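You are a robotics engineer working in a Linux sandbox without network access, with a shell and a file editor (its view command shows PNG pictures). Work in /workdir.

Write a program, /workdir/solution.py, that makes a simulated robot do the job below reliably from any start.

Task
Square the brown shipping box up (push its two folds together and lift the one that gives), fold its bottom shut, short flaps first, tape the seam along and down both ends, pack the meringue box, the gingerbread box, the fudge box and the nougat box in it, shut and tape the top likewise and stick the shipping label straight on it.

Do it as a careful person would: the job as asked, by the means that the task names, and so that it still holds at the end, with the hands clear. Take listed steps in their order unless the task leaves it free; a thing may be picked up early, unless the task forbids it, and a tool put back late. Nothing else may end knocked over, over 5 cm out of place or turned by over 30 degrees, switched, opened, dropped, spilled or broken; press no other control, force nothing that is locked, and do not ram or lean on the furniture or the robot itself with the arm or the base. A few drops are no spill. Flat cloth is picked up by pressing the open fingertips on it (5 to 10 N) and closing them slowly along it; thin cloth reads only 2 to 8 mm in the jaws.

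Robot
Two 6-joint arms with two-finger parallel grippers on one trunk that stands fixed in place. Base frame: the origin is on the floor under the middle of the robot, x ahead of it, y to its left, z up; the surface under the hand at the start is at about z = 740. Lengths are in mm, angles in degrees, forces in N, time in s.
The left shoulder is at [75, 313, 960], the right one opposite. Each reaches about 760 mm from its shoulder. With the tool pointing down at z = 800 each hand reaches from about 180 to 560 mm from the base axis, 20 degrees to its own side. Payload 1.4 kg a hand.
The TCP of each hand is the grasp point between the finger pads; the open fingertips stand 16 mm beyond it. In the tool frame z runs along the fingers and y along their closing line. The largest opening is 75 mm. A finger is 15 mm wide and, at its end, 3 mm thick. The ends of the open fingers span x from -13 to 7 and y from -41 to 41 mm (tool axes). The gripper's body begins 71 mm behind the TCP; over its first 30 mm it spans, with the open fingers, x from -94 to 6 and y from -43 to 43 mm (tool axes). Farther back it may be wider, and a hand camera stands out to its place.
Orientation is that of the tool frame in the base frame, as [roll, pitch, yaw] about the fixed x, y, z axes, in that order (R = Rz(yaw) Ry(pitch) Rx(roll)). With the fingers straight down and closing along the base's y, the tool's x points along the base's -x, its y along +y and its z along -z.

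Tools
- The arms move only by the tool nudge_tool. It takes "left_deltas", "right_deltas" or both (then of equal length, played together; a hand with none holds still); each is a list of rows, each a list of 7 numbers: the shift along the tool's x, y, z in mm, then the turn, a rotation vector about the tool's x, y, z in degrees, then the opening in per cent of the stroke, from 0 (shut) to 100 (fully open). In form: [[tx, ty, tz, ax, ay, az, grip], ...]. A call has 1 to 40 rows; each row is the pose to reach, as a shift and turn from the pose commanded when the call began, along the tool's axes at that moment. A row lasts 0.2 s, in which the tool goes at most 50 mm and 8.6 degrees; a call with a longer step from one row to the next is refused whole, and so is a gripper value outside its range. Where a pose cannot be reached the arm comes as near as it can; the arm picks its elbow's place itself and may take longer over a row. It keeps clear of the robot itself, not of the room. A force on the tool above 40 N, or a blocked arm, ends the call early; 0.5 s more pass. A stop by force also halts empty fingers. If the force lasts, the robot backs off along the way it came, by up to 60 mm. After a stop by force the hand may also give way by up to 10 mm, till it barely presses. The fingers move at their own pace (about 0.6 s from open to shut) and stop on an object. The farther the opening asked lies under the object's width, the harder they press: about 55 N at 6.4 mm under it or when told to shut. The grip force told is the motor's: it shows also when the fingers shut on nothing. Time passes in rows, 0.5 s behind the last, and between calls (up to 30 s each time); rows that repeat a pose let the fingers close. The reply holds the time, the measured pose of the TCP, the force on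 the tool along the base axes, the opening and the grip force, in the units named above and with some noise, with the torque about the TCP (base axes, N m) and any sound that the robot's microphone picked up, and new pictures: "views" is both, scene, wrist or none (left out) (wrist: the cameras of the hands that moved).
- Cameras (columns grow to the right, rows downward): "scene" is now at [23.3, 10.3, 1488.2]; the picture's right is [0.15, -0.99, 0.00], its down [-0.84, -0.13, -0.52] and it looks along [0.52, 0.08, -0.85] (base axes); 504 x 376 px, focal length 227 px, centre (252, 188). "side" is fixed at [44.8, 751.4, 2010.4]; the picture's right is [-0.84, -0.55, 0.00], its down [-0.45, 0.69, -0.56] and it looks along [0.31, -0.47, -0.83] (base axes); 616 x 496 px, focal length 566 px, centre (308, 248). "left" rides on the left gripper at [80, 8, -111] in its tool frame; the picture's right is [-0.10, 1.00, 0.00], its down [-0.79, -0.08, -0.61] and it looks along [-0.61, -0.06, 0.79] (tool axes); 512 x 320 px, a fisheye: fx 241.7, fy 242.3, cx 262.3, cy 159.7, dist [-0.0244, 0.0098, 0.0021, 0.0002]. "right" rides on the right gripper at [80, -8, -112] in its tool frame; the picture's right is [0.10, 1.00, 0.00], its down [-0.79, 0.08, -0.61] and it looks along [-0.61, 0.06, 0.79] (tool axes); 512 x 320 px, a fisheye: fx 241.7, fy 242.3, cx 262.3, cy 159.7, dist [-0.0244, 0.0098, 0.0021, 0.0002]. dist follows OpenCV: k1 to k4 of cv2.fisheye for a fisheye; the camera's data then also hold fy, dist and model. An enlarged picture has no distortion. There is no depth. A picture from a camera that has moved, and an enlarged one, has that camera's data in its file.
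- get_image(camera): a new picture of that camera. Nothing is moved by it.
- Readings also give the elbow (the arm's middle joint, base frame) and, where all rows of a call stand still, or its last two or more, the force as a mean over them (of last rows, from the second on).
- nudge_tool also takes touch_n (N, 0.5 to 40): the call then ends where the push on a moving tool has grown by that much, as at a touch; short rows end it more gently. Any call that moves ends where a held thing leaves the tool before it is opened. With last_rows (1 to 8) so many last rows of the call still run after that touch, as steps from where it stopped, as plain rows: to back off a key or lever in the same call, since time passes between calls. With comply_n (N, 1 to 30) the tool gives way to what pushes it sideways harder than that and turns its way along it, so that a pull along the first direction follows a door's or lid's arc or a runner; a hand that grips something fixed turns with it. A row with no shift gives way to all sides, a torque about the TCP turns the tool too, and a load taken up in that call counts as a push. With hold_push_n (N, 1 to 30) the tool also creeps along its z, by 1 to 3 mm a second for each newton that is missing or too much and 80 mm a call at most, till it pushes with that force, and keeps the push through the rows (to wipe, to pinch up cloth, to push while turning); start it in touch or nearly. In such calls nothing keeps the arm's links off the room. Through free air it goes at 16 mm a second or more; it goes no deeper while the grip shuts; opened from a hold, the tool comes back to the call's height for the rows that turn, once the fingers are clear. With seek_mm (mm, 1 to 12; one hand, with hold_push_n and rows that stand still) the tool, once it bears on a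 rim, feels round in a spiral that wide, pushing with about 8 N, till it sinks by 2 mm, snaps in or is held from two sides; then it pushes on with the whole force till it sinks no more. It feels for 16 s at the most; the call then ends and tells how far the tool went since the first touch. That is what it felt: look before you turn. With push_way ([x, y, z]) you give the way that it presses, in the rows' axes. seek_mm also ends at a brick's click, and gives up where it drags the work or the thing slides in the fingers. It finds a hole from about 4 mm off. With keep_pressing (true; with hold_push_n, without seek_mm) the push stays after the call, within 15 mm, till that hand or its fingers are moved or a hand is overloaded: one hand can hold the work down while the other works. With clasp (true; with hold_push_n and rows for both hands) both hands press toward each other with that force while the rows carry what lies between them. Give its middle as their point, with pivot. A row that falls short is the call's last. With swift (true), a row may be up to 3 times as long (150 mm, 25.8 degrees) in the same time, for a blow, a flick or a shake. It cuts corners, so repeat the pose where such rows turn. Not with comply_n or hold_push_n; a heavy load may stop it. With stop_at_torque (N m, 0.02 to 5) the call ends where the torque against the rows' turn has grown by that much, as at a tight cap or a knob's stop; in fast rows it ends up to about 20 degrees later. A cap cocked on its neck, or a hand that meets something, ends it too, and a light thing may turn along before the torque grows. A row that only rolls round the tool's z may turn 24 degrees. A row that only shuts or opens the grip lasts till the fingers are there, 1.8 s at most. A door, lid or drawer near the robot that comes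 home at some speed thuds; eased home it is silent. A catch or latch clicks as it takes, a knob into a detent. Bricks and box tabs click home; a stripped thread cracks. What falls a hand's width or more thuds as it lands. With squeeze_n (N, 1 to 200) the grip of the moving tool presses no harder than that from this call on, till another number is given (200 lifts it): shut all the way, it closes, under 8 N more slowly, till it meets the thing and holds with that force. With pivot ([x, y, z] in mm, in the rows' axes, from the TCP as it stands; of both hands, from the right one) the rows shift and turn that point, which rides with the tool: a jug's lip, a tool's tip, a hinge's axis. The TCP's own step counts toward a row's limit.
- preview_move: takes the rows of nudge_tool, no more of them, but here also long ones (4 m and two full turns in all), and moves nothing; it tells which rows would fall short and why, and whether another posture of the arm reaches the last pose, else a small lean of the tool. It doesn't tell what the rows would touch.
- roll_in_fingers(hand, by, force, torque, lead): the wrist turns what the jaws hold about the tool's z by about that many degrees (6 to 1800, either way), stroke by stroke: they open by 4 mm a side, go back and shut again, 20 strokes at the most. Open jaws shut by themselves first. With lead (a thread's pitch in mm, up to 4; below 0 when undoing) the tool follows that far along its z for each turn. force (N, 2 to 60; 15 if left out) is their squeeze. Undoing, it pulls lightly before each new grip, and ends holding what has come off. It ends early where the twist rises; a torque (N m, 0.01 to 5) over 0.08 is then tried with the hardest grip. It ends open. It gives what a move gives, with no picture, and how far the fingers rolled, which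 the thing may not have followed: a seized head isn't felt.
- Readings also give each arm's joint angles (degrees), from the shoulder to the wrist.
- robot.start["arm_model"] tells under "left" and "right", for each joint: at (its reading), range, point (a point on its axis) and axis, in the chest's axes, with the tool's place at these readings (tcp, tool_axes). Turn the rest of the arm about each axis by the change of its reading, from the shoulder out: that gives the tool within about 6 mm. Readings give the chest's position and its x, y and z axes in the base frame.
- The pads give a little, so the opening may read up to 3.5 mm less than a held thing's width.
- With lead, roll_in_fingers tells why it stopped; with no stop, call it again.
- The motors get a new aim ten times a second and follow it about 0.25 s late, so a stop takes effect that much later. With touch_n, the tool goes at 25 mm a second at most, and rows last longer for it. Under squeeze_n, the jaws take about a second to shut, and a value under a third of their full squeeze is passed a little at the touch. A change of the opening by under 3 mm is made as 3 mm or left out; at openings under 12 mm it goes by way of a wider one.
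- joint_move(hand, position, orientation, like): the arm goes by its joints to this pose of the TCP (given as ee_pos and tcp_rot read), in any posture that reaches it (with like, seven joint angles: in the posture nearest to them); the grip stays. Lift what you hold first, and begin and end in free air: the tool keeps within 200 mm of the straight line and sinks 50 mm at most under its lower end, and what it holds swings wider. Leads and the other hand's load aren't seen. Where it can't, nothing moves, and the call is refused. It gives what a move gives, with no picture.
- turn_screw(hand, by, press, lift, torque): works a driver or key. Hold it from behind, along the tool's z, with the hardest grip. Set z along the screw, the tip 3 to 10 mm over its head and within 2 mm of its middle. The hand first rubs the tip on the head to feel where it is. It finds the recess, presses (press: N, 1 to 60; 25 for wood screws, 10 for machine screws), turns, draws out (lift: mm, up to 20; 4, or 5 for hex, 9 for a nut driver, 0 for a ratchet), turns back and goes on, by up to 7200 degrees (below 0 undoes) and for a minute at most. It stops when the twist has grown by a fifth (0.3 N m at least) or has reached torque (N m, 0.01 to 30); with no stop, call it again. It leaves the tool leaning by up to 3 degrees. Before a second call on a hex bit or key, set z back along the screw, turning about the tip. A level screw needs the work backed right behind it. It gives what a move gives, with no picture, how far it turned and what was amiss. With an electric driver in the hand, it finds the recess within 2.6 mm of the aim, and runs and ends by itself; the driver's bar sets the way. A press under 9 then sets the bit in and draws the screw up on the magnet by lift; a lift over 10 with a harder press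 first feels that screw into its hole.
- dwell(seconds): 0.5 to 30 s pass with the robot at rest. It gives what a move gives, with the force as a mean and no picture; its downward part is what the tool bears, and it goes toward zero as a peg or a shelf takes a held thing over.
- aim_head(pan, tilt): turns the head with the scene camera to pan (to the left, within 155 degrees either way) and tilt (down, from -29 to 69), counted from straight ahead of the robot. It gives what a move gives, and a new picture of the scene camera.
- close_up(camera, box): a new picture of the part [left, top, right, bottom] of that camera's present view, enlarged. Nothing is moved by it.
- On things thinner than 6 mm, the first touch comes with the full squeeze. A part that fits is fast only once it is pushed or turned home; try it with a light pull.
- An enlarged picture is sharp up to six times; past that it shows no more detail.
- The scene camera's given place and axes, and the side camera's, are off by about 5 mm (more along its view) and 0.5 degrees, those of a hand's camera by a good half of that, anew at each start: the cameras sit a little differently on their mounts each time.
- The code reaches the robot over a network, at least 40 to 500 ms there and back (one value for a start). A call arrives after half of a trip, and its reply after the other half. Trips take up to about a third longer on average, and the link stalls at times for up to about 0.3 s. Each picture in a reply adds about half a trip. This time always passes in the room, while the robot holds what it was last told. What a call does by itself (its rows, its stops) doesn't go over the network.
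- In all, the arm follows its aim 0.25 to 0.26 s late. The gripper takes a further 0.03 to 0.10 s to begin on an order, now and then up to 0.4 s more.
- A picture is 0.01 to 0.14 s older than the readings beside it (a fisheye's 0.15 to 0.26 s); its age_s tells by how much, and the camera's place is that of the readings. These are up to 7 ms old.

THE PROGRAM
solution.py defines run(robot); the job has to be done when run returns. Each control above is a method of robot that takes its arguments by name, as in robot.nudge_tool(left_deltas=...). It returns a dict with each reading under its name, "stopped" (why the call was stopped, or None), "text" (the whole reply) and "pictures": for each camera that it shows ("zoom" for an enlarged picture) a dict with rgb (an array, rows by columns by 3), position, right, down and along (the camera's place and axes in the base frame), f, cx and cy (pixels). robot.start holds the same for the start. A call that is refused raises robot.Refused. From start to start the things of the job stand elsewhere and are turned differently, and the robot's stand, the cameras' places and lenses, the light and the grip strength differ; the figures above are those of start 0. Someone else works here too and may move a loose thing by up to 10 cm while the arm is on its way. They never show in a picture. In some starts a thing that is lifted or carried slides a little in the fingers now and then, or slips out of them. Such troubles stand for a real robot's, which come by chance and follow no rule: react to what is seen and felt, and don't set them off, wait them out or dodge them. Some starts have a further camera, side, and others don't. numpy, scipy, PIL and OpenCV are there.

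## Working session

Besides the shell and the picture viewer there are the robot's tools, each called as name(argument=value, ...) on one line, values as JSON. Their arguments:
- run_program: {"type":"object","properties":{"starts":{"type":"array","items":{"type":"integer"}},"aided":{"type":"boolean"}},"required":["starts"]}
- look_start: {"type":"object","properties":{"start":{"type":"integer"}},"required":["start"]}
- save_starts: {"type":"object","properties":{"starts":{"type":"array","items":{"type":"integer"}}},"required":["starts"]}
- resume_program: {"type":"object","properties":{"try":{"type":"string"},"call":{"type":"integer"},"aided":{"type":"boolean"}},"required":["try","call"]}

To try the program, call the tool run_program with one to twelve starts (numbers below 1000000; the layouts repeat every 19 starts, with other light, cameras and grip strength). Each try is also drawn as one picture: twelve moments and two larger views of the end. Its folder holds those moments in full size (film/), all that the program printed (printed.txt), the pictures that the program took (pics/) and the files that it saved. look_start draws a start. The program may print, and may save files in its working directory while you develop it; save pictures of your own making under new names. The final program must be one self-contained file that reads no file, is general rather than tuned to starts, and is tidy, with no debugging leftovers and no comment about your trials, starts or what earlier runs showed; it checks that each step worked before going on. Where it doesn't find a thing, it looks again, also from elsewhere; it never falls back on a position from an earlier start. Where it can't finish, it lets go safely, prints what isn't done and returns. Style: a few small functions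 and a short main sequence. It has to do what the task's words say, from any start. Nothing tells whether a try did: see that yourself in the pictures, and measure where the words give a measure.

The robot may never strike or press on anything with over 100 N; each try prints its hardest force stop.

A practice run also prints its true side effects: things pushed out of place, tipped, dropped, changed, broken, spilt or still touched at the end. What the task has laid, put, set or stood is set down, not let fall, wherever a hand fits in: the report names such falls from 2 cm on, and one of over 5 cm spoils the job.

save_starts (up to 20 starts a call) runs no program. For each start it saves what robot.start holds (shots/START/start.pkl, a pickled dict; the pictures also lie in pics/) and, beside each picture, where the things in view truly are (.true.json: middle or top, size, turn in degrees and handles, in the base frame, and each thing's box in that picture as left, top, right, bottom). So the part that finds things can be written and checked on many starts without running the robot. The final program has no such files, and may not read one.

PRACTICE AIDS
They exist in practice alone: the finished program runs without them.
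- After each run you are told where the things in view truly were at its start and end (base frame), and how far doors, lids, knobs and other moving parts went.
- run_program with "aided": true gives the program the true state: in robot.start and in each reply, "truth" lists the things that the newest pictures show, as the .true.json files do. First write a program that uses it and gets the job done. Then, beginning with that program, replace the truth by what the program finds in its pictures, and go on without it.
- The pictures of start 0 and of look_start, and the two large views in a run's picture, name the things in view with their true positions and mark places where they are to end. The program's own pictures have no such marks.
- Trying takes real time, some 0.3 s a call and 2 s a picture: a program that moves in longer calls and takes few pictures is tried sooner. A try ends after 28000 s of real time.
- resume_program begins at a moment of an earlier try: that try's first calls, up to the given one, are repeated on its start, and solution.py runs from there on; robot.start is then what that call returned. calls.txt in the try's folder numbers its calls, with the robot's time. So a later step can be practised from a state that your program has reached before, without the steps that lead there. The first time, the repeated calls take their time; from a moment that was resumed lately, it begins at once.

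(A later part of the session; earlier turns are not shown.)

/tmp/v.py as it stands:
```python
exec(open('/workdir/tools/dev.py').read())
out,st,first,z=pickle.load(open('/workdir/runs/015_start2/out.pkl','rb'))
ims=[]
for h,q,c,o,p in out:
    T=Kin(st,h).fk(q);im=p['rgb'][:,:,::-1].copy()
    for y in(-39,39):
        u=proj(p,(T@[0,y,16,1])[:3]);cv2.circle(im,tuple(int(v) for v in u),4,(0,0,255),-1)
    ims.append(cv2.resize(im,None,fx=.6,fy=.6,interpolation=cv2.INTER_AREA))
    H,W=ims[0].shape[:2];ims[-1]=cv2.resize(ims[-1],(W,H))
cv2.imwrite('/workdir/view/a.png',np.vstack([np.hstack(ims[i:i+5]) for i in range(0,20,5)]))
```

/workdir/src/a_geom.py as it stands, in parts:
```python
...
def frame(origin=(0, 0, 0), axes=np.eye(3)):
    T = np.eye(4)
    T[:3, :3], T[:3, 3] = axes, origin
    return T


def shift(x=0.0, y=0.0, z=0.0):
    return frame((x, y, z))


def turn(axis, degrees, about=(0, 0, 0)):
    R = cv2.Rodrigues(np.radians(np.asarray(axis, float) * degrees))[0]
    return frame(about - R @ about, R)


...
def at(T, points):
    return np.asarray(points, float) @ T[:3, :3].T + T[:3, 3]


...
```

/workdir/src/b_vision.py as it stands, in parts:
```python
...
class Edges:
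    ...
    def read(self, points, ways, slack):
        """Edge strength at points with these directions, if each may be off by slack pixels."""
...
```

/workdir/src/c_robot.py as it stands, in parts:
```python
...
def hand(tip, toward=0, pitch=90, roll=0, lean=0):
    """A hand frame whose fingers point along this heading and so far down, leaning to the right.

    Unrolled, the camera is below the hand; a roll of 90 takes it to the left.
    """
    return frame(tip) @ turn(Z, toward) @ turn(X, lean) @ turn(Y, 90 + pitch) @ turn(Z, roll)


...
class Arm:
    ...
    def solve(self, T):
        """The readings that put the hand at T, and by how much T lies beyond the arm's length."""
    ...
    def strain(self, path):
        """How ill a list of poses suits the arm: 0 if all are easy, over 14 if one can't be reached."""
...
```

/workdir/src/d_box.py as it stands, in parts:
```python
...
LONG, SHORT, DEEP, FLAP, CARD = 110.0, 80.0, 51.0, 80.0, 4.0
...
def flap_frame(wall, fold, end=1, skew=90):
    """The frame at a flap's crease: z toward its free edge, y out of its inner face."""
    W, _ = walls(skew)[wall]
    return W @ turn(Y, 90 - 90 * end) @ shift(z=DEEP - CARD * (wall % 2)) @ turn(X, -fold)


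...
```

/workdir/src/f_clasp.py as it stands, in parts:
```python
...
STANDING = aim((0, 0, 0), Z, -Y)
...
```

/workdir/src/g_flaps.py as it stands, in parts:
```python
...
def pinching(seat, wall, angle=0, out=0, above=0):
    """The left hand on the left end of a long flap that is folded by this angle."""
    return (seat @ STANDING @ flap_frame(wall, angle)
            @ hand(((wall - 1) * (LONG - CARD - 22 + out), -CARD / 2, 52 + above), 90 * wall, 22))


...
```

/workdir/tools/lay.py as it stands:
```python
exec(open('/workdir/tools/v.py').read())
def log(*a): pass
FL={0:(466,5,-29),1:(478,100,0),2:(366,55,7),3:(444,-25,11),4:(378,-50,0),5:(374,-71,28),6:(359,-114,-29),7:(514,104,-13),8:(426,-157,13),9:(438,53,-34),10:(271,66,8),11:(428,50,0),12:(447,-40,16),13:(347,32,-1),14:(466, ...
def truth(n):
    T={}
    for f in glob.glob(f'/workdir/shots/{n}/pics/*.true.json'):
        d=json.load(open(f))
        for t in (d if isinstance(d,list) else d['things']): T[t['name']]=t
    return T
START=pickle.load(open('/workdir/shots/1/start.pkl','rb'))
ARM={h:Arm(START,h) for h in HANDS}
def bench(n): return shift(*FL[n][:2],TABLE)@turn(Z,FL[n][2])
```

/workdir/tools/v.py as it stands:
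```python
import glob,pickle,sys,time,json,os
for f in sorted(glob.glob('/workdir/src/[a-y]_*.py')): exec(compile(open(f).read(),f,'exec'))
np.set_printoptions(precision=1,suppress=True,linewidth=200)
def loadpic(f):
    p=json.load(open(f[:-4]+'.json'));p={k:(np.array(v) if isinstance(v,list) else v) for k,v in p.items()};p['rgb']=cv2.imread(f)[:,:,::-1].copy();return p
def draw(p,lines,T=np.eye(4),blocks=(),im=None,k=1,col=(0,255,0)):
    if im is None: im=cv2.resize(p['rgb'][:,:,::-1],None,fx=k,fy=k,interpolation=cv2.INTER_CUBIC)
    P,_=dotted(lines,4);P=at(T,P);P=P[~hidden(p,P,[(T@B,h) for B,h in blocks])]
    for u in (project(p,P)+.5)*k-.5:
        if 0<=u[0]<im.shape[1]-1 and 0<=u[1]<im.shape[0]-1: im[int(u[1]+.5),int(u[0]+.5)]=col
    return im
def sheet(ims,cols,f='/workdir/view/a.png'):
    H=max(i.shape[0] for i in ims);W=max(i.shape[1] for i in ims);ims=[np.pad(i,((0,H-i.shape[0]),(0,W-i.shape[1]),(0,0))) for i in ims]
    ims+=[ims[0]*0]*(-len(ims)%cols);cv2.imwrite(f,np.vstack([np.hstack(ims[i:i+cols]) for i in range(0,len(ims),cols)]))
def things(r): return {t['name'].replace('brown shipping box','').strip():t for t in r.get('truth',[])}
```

View /workdir/view/a.png

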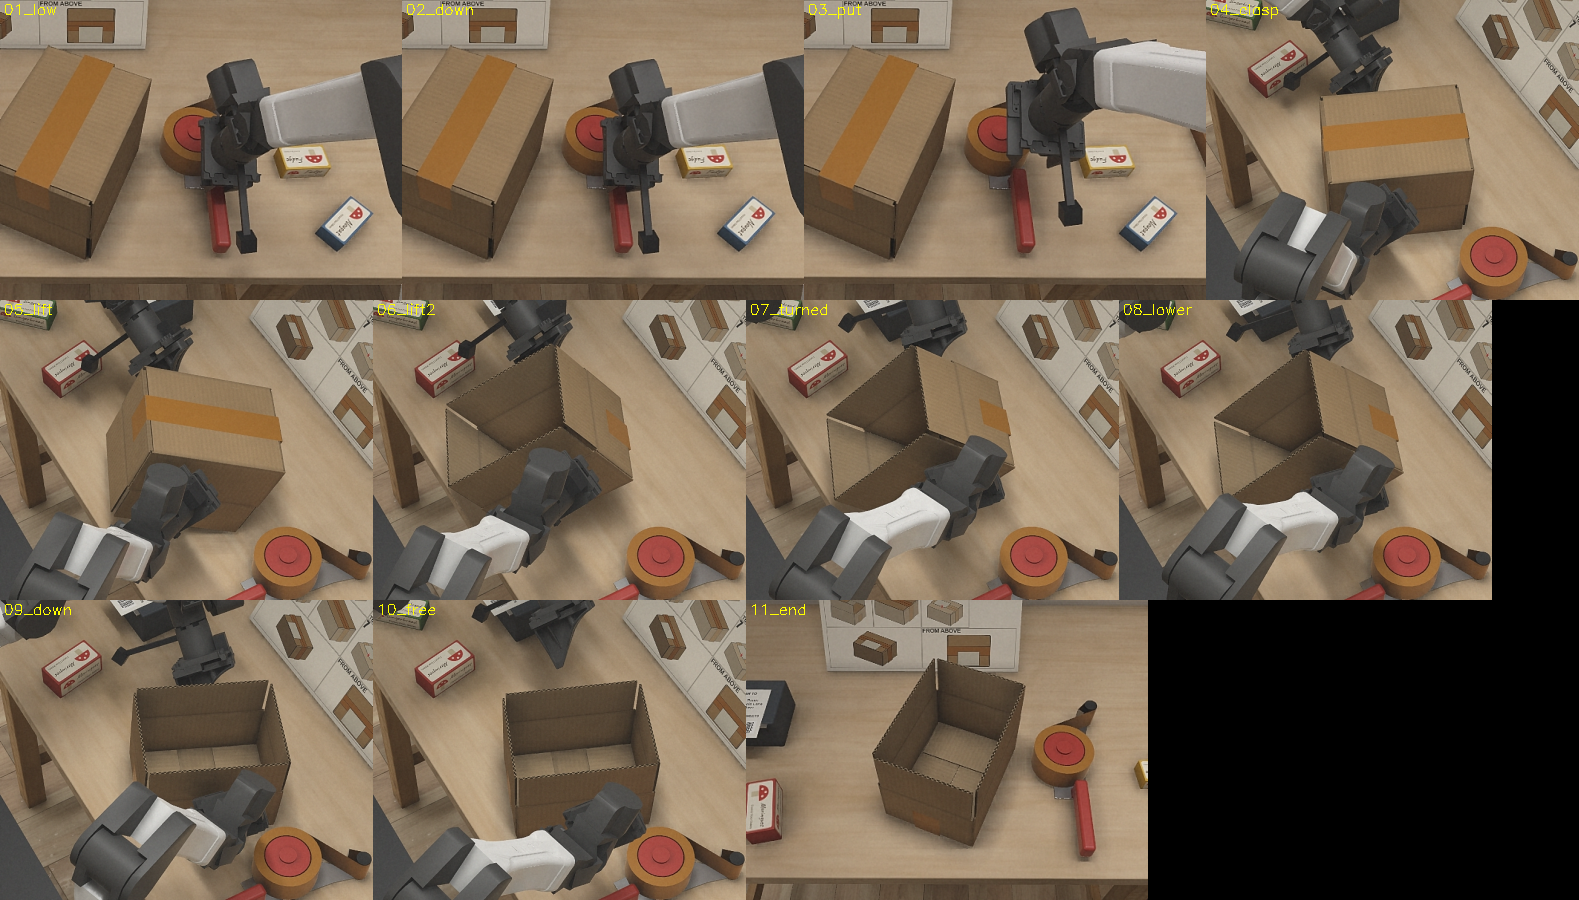

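```bash
cd /workdir && cat > /tmp/q6.py <<'E'
exec(open('/workdir/tools/lay.py').read())
L,R=ARM.values()
for cx in (405,425,445):
 for yaw in (45,55,67):
  for cy in (15,-25):
    seat=shift(cx,cy,795)@turn(Z,yaw);o=[]
    def sh(wall,att): return [frame(at(seat@STANDING@flap_frame(wall,a),(0,-6-g,58)))@frame(axes=seat[:3,:3])@att for a,g in ((0,18),(60,0),(136,0))]
    o.append(('short',round(L.strain(sh(3,hand((0,0,0),0,68,lean=-26)))),round(R.strain(sh(1,hand((0,0,0),0,60,lean=26))))))
    o.append(('far',[round(L.strain(pinching(seat,2,*a))) for a in ((0,15,55),(0,),(60,),(78,),(70,32,12))]))
    o.append(('near',[round(L.strain(pinching(seat,0,*a))) for a in ((0,15,55),(0,),(60,),(78,),(42,32,12))]))
    o.append(('hold',round(R.strain([seat@hand((-22,0,47),0,60),seat@hand((10,0,130),0,55)]))))
    f=seat@turn(Z,-90)
    o.append(('packL',[round(L.strain(f@hand((s,v,z),0,p))) for s,v,z,p in ((30,0,170,70),(0,28,-28,88),(0,-28,-28,88))]))
    o.append(('packR',[round(R.strain(f@hand((s,v,z),0,p))) for s,v,z,p in ((47,0,160,70),(47,28,-30,70),(47,28,70,70))]))
    print(cx,yaw,cy,*o)
E
python3 /tmp/q6.py
```

```text
405 45 15 ('short', 0, 0) ('far', [0, 0, 18, 45, 44]) ('near', [0, 0, 8, 33, 8]) ('hold', 0) ('packL', [0, 0, 0]) ('packR', [27, 0, 6])
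405 45 -25 ('short', 0, 0) ('far', [0, 0, 11, 34, 31]) ('near', [0, 0, 8, 31, 4]) ('hold', 0) ('packL', [4, 0, 0]) ('packR', [12, 0, 0])
405 55 15 ('short', 2, 0) ('far', [0, 0, 9, 47, 41]) ('near', [0, 0, 18, 44, 12]) ('hold', 0) ('packL', [0, 0, 0]) ('packR', [23, 0, 2])
405 55 -25 ('short', 7, 0) ('far', [0, 0, 2, 37, 30]) ('near', [0, 0, 14, 39, 6]) ('hold', 0) ('packL', [4, 0, 0]) ('packR', [8, 0, 0])
405 67 15 ('short', 25, 59) ('far', [0, 3, 0, 44, 21]) ('near', [0, 0, 21, 54, 10]) ('hold', 0) ('packL', [0, 0, 0]) ('packR', [18, 0, 0])
405 67 -25 ('short', 30, 55) ('far', [0, 0, 0, 34, 21]) ('near', [0, 0, 15, 45, 3]) ('hold', 0) ('packL', [5, 0, 0]) ('packR', [4, 0, 0])
425 45 15 ('short', 0, 0) ('far', [0, 0, 16, 41, 38]) ('near', [0, 0, 4, 28, 4]) ('hold', 0) ('packL', [0, 0, 0]) ('packR', [44, 0, 23])
425 45 -25 ('short', 0, 0) ('far', [0, 0, 9, 32, 27]) ('near', [0, 0, 5, 26, 0]) ('hold', 0) ('packL', [22, 0, 0]) ('packR', [16, 0, 0])
425 55 15 ('short', 0, 24) ('far', [0, 0, 9, 33, 30]) ('near', [0, 0, 14, 38, 8]) ('hold', 0) ('packL', [0, 0, 0]) ('packR', [40, 0, 16])
425 55 -25 ('short', 4, 22) ('far', [0, 0, 2, 23, 20]) ('near', [0, 0, 11, 34, 3]) ('hold', 0) ('packL', [22, 0, 0]) ('packR', [13, 0, 0])
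425 67 15 ('short', 21, 77) ('far', [0, 0, 0, 29, 17]) ('near', [0, 0, 18, 45, 7]) ('hold', 0) ('packL', [0, 0, 0]) ('packR', [36, 0, 7])
425 67 -25 ('short', 26, 74) ('far', [0, 0, 0, 20, 16]) ('near', [0, 0, 12, 37, 0]) ('hold', 0) ('packL', [24, 0, 7]) ('packR', [9, 0, 0])
445 45 15 ('short', 0, 0) ('far', [0, 0, 13, 37, 34]) ('near', [0, 0, 1, 23, 0]) ('hold', 0) ('packL', [9, 0, 0]) ('packR', [56, 0, 36])
445 45 -25 ('short', 0, 0) ('far', [0, 0, 7, 29, 25]) ('near', [0, 0, 1, 22, 0]) ('hold', 0) ('packL', [35, 21, 16]) ('packR', [34, 0, 6])
445 55 15 ('short', 0, 43) ('far', [0, 0, 8, 30, 24]) ('near', [0, 0, 10, 33, 4]) ('hold', 0) ('packL', [9, 0, 0]) ('packR', [52, 0, 32])
445 55 -25 ('short', 0, 41) ('far', [0, 0, 1, 22, 15]) ('near', [0, 0, 8, 29, 0]) ('hold', 0) ('packL', [35, 16, 21]) ('packR', [31, 0, 2])
445 67 15 ('short', 17, 96) ('far', [0, 0, 0, 17, 10]) ('near', [0, 0, 14, 39, 5]) ('hold', 0) ('packL', [10, 0, 0]) ('packR', [48, 0, 26])
445 67 -25 ('short', 22, 92) ('far', [0, 0, 0, 8, 6]) ('near', [0, 0, 10, 33, 0]) ('hold', 0) ('packL', [36, 5, 25]) ('packR', [27, 0, 0])
```

```bash
cd /workdir && cat > /tmp/q6.py <<'E'
exec(open('/workdir/tools/lay.py').read())
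L,R=ARM.values()
def pin(seat, wall, angle, p): return seat @ STANDING @ flap_frame(wall, angle)@ hand(((wall - 1) * (LONG - CARD - 22), -CARD / 2, 52), 90 * wall, p)
def most(seat,wall,p): return next((a for a in range(86,20,-4) if L.strain(pin(seat,wall,a,p))<9),0)
for cx in (405,430,455):
 for yaw in (-10,5,20,35):
  for cy in (15,-25):
    seat=shift(cx,cy,795)@turn(Z,yaw);o=[]
    def sh(wall,att): return [frame(at(seat@STANDING@flap_frame(wall,a),(0,-6-g,58)))@frame(axes=seat[:3,:3])@att for a,g in ((0,18),(60,0),(136,0))]
    o.append(('short',round(L.strain(sh(3,hand((0,0,0),0,68,lean=-26)))),round(R.strain(sh(1,hand((0,0,0),0,60,lean=26))))))
    o.append(('far',[most(seat,2,p) for p in (5,22,35)],'near',[most(seat,0,p) for p in (5,22,35)]))
    for h,t in (('left',-90),('right',90)):
      f=seat@turn(Z,t)
      o.append((h[0],[round(ARM[h].strain([f@hand((s,v,z),0,p) for v in (-28,28)])) for s,z,p in ((47,165,70),(47,70,70),(47,-30,70))]))
    print(cx,yaw,cy,*o)
seat=shift(430,0,795)@turn(Z,20)
for w in (0,2):
  for a in (0,40,60,78):print(w,a,L.solve(pin(seat,w,a,22))[0])
print(L.limits)
E
python3 /tmp/q6.py
```

```text
405 -10 15 ('short', 0, 0) ('far', [0, 78, 74], 'near', [0, 26, 26]) ('l', [30, 0, 0]) ('r', [34, 0, 0])
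405 -10 -25 ('short', 0, 0) ('far', [0, 74, 74], 'near', [0, 34, 30]) ('l', [50, 0, 0]) ('r', [8, 0, 0])
405 5 15 ('short', 0, 0) ('far', [58, 66, 66], 'near', [42, 62, 50]) ('l', [22, 0, 0]) ('r', [42, 0, 0])
405 5 -25 ('short', 0, 0) ('far', [54, 62, 66], 'near', [74, 74, 58]) ('l', [42, 0, 0]) ('r', [17, 0, 0])
405 20 15 ('short', 0, 0) ('far', [34, 54, 62], 'near', [0, 74, 78]) ('l', [7, 0, 0]) ('r', [49, 0, 0])
405 20 -25 ('short', 0, 0) ('far', [34, 58, 62], 'near', [0, 82, 74]) ('l', [34, 0, 0]) ('r', [30, 0, 0])
405 35 15 ('short', 0, 0) ('far', [0, 50, 62], 'near', [0, 70, 82]) ('l', [2, 0, 0]) ('r', [56, 4, 0])
405 35 -25 ('short', 0, 0) ('far', [0, 54, 66], 'near', [0, 66, 82]) ('l', [27, 0, 0]) ('r', [36, 0, 0])
430 -10 15 ('short', 0, 0) ('far', [0, 78, 74], 'near', [0, 22, 22]) ('l', [47, 0, 0]) ('r', [51, 0, 0])
430 -10 -25 ('short', 0, 0) ('far', [0, 78, 74], 'near', [0, 30, 26]) ('l', [66, 20, 0]) ('r', [32, 0, 0])
430 5 15 ('short', 0, 0) ('far', [62, 66, 66], 'near', [38, 58, 46]) ('l', [39, 0, 0]) ('r', [59, 8, 0])
430 5 -25 ('short', 0, 0) ('far', [62, 66, 70], 'near', [82, 70, 54]) ('l', [58, 12, 0]) ('r', [40, 0, 0])
430 20 15 ('short', 0, 0) ('far', [38, 58, 62], 'near', [38, 74, 74]) ('l', [31, 0, 0]) ('r', [66, 19, 0])
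430 20 -25 ('short', 0, 0) ('far', [38, 58, 66], 'near', [34, 86, 74]) ('l', [51, 1, 0]) ('r', [47, 0, 0])
430 35 15 ('short', 0, 0) ('far', [0, 54, 66], 'near', [0, 74, 86]) ('l', [24, 0, 0]) ('r', [72, 26, 0])
430 35 -25 ('short', 0, 0) ('far', [22, 54, 66], 'near', [0, 70, 82]) ('l', [43, 0, 0]) ('r', [53, 4, 0])
455 -10 15 ('short', 0, 0) ('far', [0, 82, 78], 'near', [0, 0, 0]) ('l', [64, 17, 0]) ('r', [68, 22, 0])
455 -10 -25 ('short', 0, 0) ('far', [0, 82, 78], 'near', [0, 26, 22]) ('l', [83, 38, 9]) ('r', [50, 0, 0])
455 5 15 ('short', 0, 0) ('far', [70, 70, 70], 'near', [38, 54, 42]) ('l', [57, 5, 0]) ('r', [76, 30, 0])
455 5 -25 ('short', 0, 0) ('far', [66, 70, 70], 'near', [86, 66, 50]) ('l', [75, 30, 3]) ('r', [57, 3, 0])
455 20 15 ('short', 0, 0) ('far', [46, 62, 66], 'near', [54, 74, 74]) ('l', [49, 0, 0]) ('r', [83, 38, 3])
455 20 -25 ('short', 0, 0) ('far', [46, 62, 66], 'near', [50, 86, 78]) ('l', [68, 22, 0]) ('r', [65, 13, 0])
455 35 15 ('short', 0, 0) ('far', [26, 54, 66], 'near', [0, 78, 86]) ('l', [41, 0, 0]) ('r', [89, 44, 12])
455 35 -25 ('short', 0, 0) ('far', [26, 58, 70], 'near', [0, 74, 86]) ('l', [60, 16, 0]) ('r', [71, 21, 0])
0 0 [ 26.5  -5.3 154.5 -30.1  50.3 -19.6]
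0 40 [ 12.8  17.3 135.3 -18.8  24.5   1. ]
0 60 [  9.5  30.2 128.2 -21.4  14.8  15.8]
0 78 [  8.1  43.  126.3 -44.7   7.9  44.5]
2 0 [  7.7  20.5 120.3  -9.7  34.8 -35.5]
2 40 [ 17.6  14.6 149.2 -53.   54.  -54.7]
2 60 [ 22.6  27.9 157.2 -82.9  62.5 -67.5]
2 78 [  25.7   48.6  156.9 -110.6   67.3  -80.7]
[[-147.  -87.    3.  -87.    3. -117.]
 [ 172.  117.  174.   87.  177.  117.]]
```

```bash
cd /workdir && cat > /tmp/q6.py <<'E'
exec(open('/workdir/tools/lay.py').read())
L,R=ARM.values()
def pin(seat, wall, angle, p): return seat @ STANDING @ flap_frame(wall, angle)@ hand(((wall - 1) * (LONG - CARD - 22), -CARD / 2, 52), 90 * wall, p)
def most(seat,wall,p): return next((a for a in range(86,20,-4) if L.strain(pin(seat,wall,a,p))<9),0)
for cx in (405,420,440):
 for yaw in (55,62,68):
  for cy in (15,-25):
    seat=shift(cx,cy,795)@turn(Z,yaw);o=[]
    def sh(wall,t,p,way): return [frame(at(seat@STANDING@flap_frame(wall,a),(0,-6-g,58)))@frame(axes=seat[:3,:3])@hand((0,0,0),t,p,lean=way*l) for a,g,l in ((0,14,12),(60,0,22),(136,0,26))]
    o.append(('sL',[round(L.strain(sh(3,t,68,-1))) for t in (0,-20,-35)],'sR',[round(R.strain(sh(1,0,p,1))) for p in (60,50,42)]))
    o.append(('far',[most(seat,2,p) for p in (22,35,45)],'near',[most(seat,0,p) for p in (22,35,45)],round(L.strain(shift(z=50)@pin(seat,2,0,40)))))
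    f=seat@turn(Z,-90)
    o.append(('l',[round(L.strain([f@hand((s,v,z),0,p) for v in (-28,28)])) for s,z,p in ((47,165,55),(47,75,70),(0,-30,88))]))
    o.append(('r',[round(R.strain([f@hand((s,v,z),0,p) for v in (-28,28)])) for s,z,p in ((47,165,55),(47,75,70),(47,-30,70))]))
    print(cx,yaw,cy,*o)
E
python3 /tmp/q6.py
```

```text
405 55 15 ('sL', [0, 0, 0], 'sR', [0, 0, 0]) ('far', [58, 74, 78], 'near', [54, 70, 78], 0) ('l', [0, 0, 0]) ('r', [36, 4, 0])
405 55 -25 ('sL', [5, 0, 0], 'sR', [0, 0, 0]) ('far', [66, 74, 78], 'near', [54, 70, 78], 0) ('l', [0, 0, 0]) ('r', [7, 0, 0])
405 62 15 ('sL', [11, 0, 0], 'sR', [0, 0, 0]) ('far', [62, 74, 74], 'near', [50, 66, 74], 0) ('l', [0, 0, 0]) ('r', [23, 1, 0])
405 62 -25 ('sL', [16, 0, 0], 'sR', [0, 0, 0]) ('far', [66, 74, 74], 'near', [54, 66, 74], 0) ('l', [0, 0, 0]) ('r', [0, 0, 0])
405 68 15 ('sL', [21, 0, 0], 'sR', [14, 0, 0]) ('far', [66, 70, 74], 'near', [50, 62, 70], 0) ('l', [0, 0, 0]) ('r', [7, 0, 0])
405 68 -25 ('sL', [25, 2, 0], 'sR', [0, 0, 0]) ('far', [66, 70, 74], 'near', [54, 66, 70], 0) ('l', [0, 0, 0]) ('r', [0, 0, 0])
420 55 15 ('sL', [0, 0, 0], 'sR', [0, 0, 0]) ('far', [58, 74, 82], 'near', [54, 70, 78], 0) ('l', [0, 0, 0]) ('r', [43, 12, 0])
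420 55 -25 ('sL', [3, 0, 0], 'sR', [0, 0, 0]) ('far', [66, 78, 82], 'near', [54, 70, 78], 0) ('l', [0, 0, 0]) ('r', [10, 0, 0])
420 62 15 ('sL', [9, 0, 0], 'sR', [0, 0, 0]) ('far', [66, 78, 78], 'near', [54, 66, 74], 0) ('l', [0, 0, 0]) ('r', [31, 7, 0])
420 62 -25 ('sL', [14, 0, 0], 'sR', [0, 0, 0]) ('far', [70, 78, 78], 'near', [54, 66, 74], 0) ('l', [0, 0, 0]) ('r', [2, 0, 0])
420 68 15 ('sL', [19, 0, 0], 'sR', [27, 0, 0]) ('far', [70, 74, 78], 'near', [54, 62, 70], 0) ('l', [0, 0, 0]) ('r', [20, 4, 0])
420 68 -25 ('sL', [23, 0, 0], 'sR', [20, 0, 0]) ('far', [70, 74, 78], 'near', [54, 66, 70], 0) ('l', [0, 0, 0]) ('r', [0, 0, 0])
440 55 15 ('sL', [0, 0, 0], 'sR', [0, 0, 0]) ('far', [58, 74, 82], 'near', [58, 74, 82], 0) ('l', [0, 0, 0]) ('r', [53, 31, 0])
440 55 -25 ('sL', [0, 0, 0], 'sR', [0, 0, 0]) ('far', [66, 78, 86], 'near', [58, 74, 78], 0) ('l', [0, 0, 17]) ('r', [26, 2, 0])
440 62 15 ('sL', [6, 0, 0], 'sR', [24, 0, 0]) ('far', [66, 82, 86], 'near', [54, 70, 78], 0) ('l', [0, 0, 0]) ('r', [41, 27, 0])
440 62 -25 ('sL', [11, 0, 0], 'sR', [17, 0, 0]) ('far', [70, 82, 86], 'near', [58, 70, 78], 0) ('l', [0, 3, 19]) ('r', [7, 0, 0])
440 68 15 ('sL', [16, 0, 0], 'sR', [45, 1, 0]) ('far', [70, 82, 78], 'near', [54, 66, 74], 0) ('l', [0, 0, 0]) ('r', [30, 24, 0])
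440 68 -25 ('sL', [20, 0, 0], 'sR', [38, 0, 0]) ('far', [78, 82, 78], 'near', [58, 66, 74], 0) ('l', [0, 8, 21]) ('r', [0, 0, 0])
```

```bash
cd /workdir && cat > /tmp/q6.py <<'E'
exec(open('/workdir/tools/lay.py').read())
L,R=ARM.values()
def pin(seat, wall, angle, p): return seat @ STANDING @ flap_frame(wall, angle)@ hand(((wall - 1) * (LONG - CARD - 22), -CARD / 2, 52), 90 * wall, p)
def most(seat,wall,p): return next((a for a in range(86,20,-4) if L.strain(pin(seat,wall,a,p))<9),0)
for cx in (395,410,425):
 for yaw in (8,15,22):
  for cy in (15,-25):
    o=[]
    for z in (871,795):
      seat=shift(cx,cy,z)@turn(Z,yaw)
      o.append(('far',[most(seat,2,p) for p in (22,35,45)],'near',[most(seat,0,p) for p in (22,35,45)]))
    for h,t in (('left',-90),('right',90)):
      f=seat@turn(Z,t)
      o.append((h[0],[round(ARM[h].strain([f@hand((s,v,z),0,p) for v in (-28,28)])) for s,z,p in ((60,175,57),(68,90,57),(68,-30,57))]))
    print(cx,yaw,cy,*o)
NM={'meringue box':'left','gingerbread box':'left','fudge box':'right','nougat box':'right'}
for n in range(19):
    T=truth(n);o=[]
    for k,h in NM.items():
        t=T[k];r=[]
        for p in (57,45,70):
          r.append(min(round(ARM[h].strain([hand((*t['centre'][:2],z),t['yaw']+f,p) for z in (755,830)])) for f in (0,180)))
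        o.append(r)
    print(n,o)
E
python3 /tmp/q6.py
```

```text
395 8 15 ('far', [74, 78, 78], 'near', [66, 46, 38]) ('far', [62, 62, 66], 'near', [70, 58, 50]) ('l', [0, 0, 0]) ('r', [2, 0, 0])
395 8 -25 ('far', [74, 78, 78], 'near', [70, 58, 46]) ('far', [62, 66, 66], 'near', [70, 66, 54]) ('l', [0, 0, 0]) ('r', [0, 0, 0])
395 15 15 ('far', [74, 74, 78], 'near', [70, 62, 50]) ('far', [58, 62, 66], 'near', [70, 70, 62]) ('l', [0, 0, 0]) ('r', [10, 0, 0])
395 15 -25 ('far', [74, 78, 78], 'near', [78, 74, 58]) ('far', [58, 62, 70], 'near', [78, 78, 66]) ('l', [0, 0, 0]) ('r', [2, 0, 0])
395 22 15 ('far', [74, 74, 78], 'near', [82, 78, 66]) ('far', [54, 62, 66], 'near', [82, 78, 70]) ('l', [0, 0, 0]) ('r', [26, 0, 0])
395 22 -25 ('far', [74, 78, 82], 'near', [86, 78, 74]) ('far', [54, 62, 70], 'near', [82, 78, 78]) ('l', [0, 0, 0]) ('r', [8, 0, 0])
410 8 15 ('far', [78, 78, 78], 'near', [62, 46, 34]) ('far', [62, 66, 66], 'near', [70, 54, 46]) ('l', [0, 0, 0]) ('r', [18, 0, 0])
410 8 -25 ('far', [78, 78, 78], 'near', [70, 54, 42]) ('far', [62, 66, 70], 'near', [70, 62, 50]) ('l', [0, 0, 0]) ('r', [1, 0, 0])
410 15 15 ('far', [74, 78, 78], 'near', [70, 62, 50]) ('far', [58, 62, 66], 'near', [70, 66, 58]) ('l', [0, 0, 0]) ('r', [27, 0, 0])
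410 15 -25 ('far', [74, 78, 78], 'near', [74, 74, 54]) ('far', [58, 66, 70], 'near', [74, 78, 62]) ('l', [0, 0, 0]) ('r', [7, 0, 0])
410 22 15 ('far', [74, 78, 78], 'near', [78, 78, 62]) ('far', [54, 62, 66], 'near', [78, 78, 70]) ('l', [0, 0, 0]) ('r', [37, 0, 0])
410 22 -25 ('far', [74, 78, 82], 'near', [86, 74, 70]) ('far', [58, 66, 70], 'near', [82, 74, 78]) ('l', [0, 0, 0]) ('r', [14, 0, 0])
425 8 15 ('far', [78, 78, 78], 'near', [62, 42, 34]) ('far', [66, 66, 70], 'near', [66, 54, 46]) ('l', [0, 0, 0]) ('r', [29, 0, 0])
425 8 -25 ('far', [78, 78, 82], 'near', [70, 50, 38]) ('far', [66, 66, 70], 'near', [70, 58, 50]) ('l', [14, 0, 0]) ('r', [7, 0, 0])
425 15 15 ('far', [74, 78, 78], 'near', [70, 58, 46]) ('far', [58, 66, 66], 'near', [70, 66, 54]) ('l', [0, 0, 0]) ('r', [38, 0, 0])
425 15 -25 ('far', [78, 78, 82], 'near', [74, 70, 54]) ('far', [62, 66, 70], 'near', [74, 74, 62]) ('l', [2, 0, 0]) ('r', [20, 0, 0])
425 22 15 ('far', [74, 78, 78], 'near', [78, 74, 62]) ('far', [58, 62, 66], 'near', [78, 78, 66]) ('l', [0, 0, 0]) ('r', [48, 0, 0])
425 22 -25 ('far', [74, 78, 82], 'near', [86, 74, 70]) ('far', [58, 66, 70], 'near', [82, 74, 74]) ('l', [0, 0, 0]) ('r', [33, 0, 0])
0 [[0, 0, 0], [0, 0, 0], [0, 0, 36], [0, 0, 0]]
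1 [[0, 0, 0], [0, 0, 0], [0, 0, 0], [0, 0, 0]]
2 [[4, 17, 0], [0, 1, 0], [4, 25, 0], [0, 0, 0]]
3 [[4, 19, 0], [0, 0, 0], [0, 0, 0], [0, 0, 0]]
4 [[0, 0, 0], [5, 19, 0], [0, 0, 0], [0, 0, 0]]
5 [[0, 0, 0], [0, 0, 0], [0, 0, 0], [0, 0, 0]]
6 [[4, 13, 0], [0, 0, 0], [0, 0, 0], [0, 0, 0]]
7 [[0, 0, 0], [0, 0, 0], [0, 0, 0], [0, 0, 0]]
8 [[0, 0, 0], [0, 0, 0], [0, 0, 28], [34, 0, 92]]
9 [[0, 0, 0], [0, 0, 0], [0, 8, 0], [0, 0, 0]]
10 [[1, 3, 0], [0, 0, 0], [0, 5, 0], [30, 45, 5]]
11 [[0, 0, 0], [0, 0, 0], [3, 14, 0], [0, 0, 0]]
12 [[0, 0, 0], [0, 0, 0], [0, 0, 0], [0, 0, 0]]
13 [[0, 0, 0], [0, 3, 0], [0, 0, 0], [0, 0, 0]]
14 [[0, 4, 0], [0, 4, 0], [0, 0, 0], [0, 0, 0]]
15 [[0, 0, 0], [0, 0, 0], [0, 0, 0], [0, 0, 0]]
16 [[0, 0, 0], [10, 31, 0], [0, 0, 0], [0, 0, 0]]
17 [[0, 0, 0], [0, 0, 0], [0, 0, 0], [0, 0, 0]]
18 [[0, 1, 0], [0, 0, 0], [0, 0, 0], [0, 1, 0]]
```

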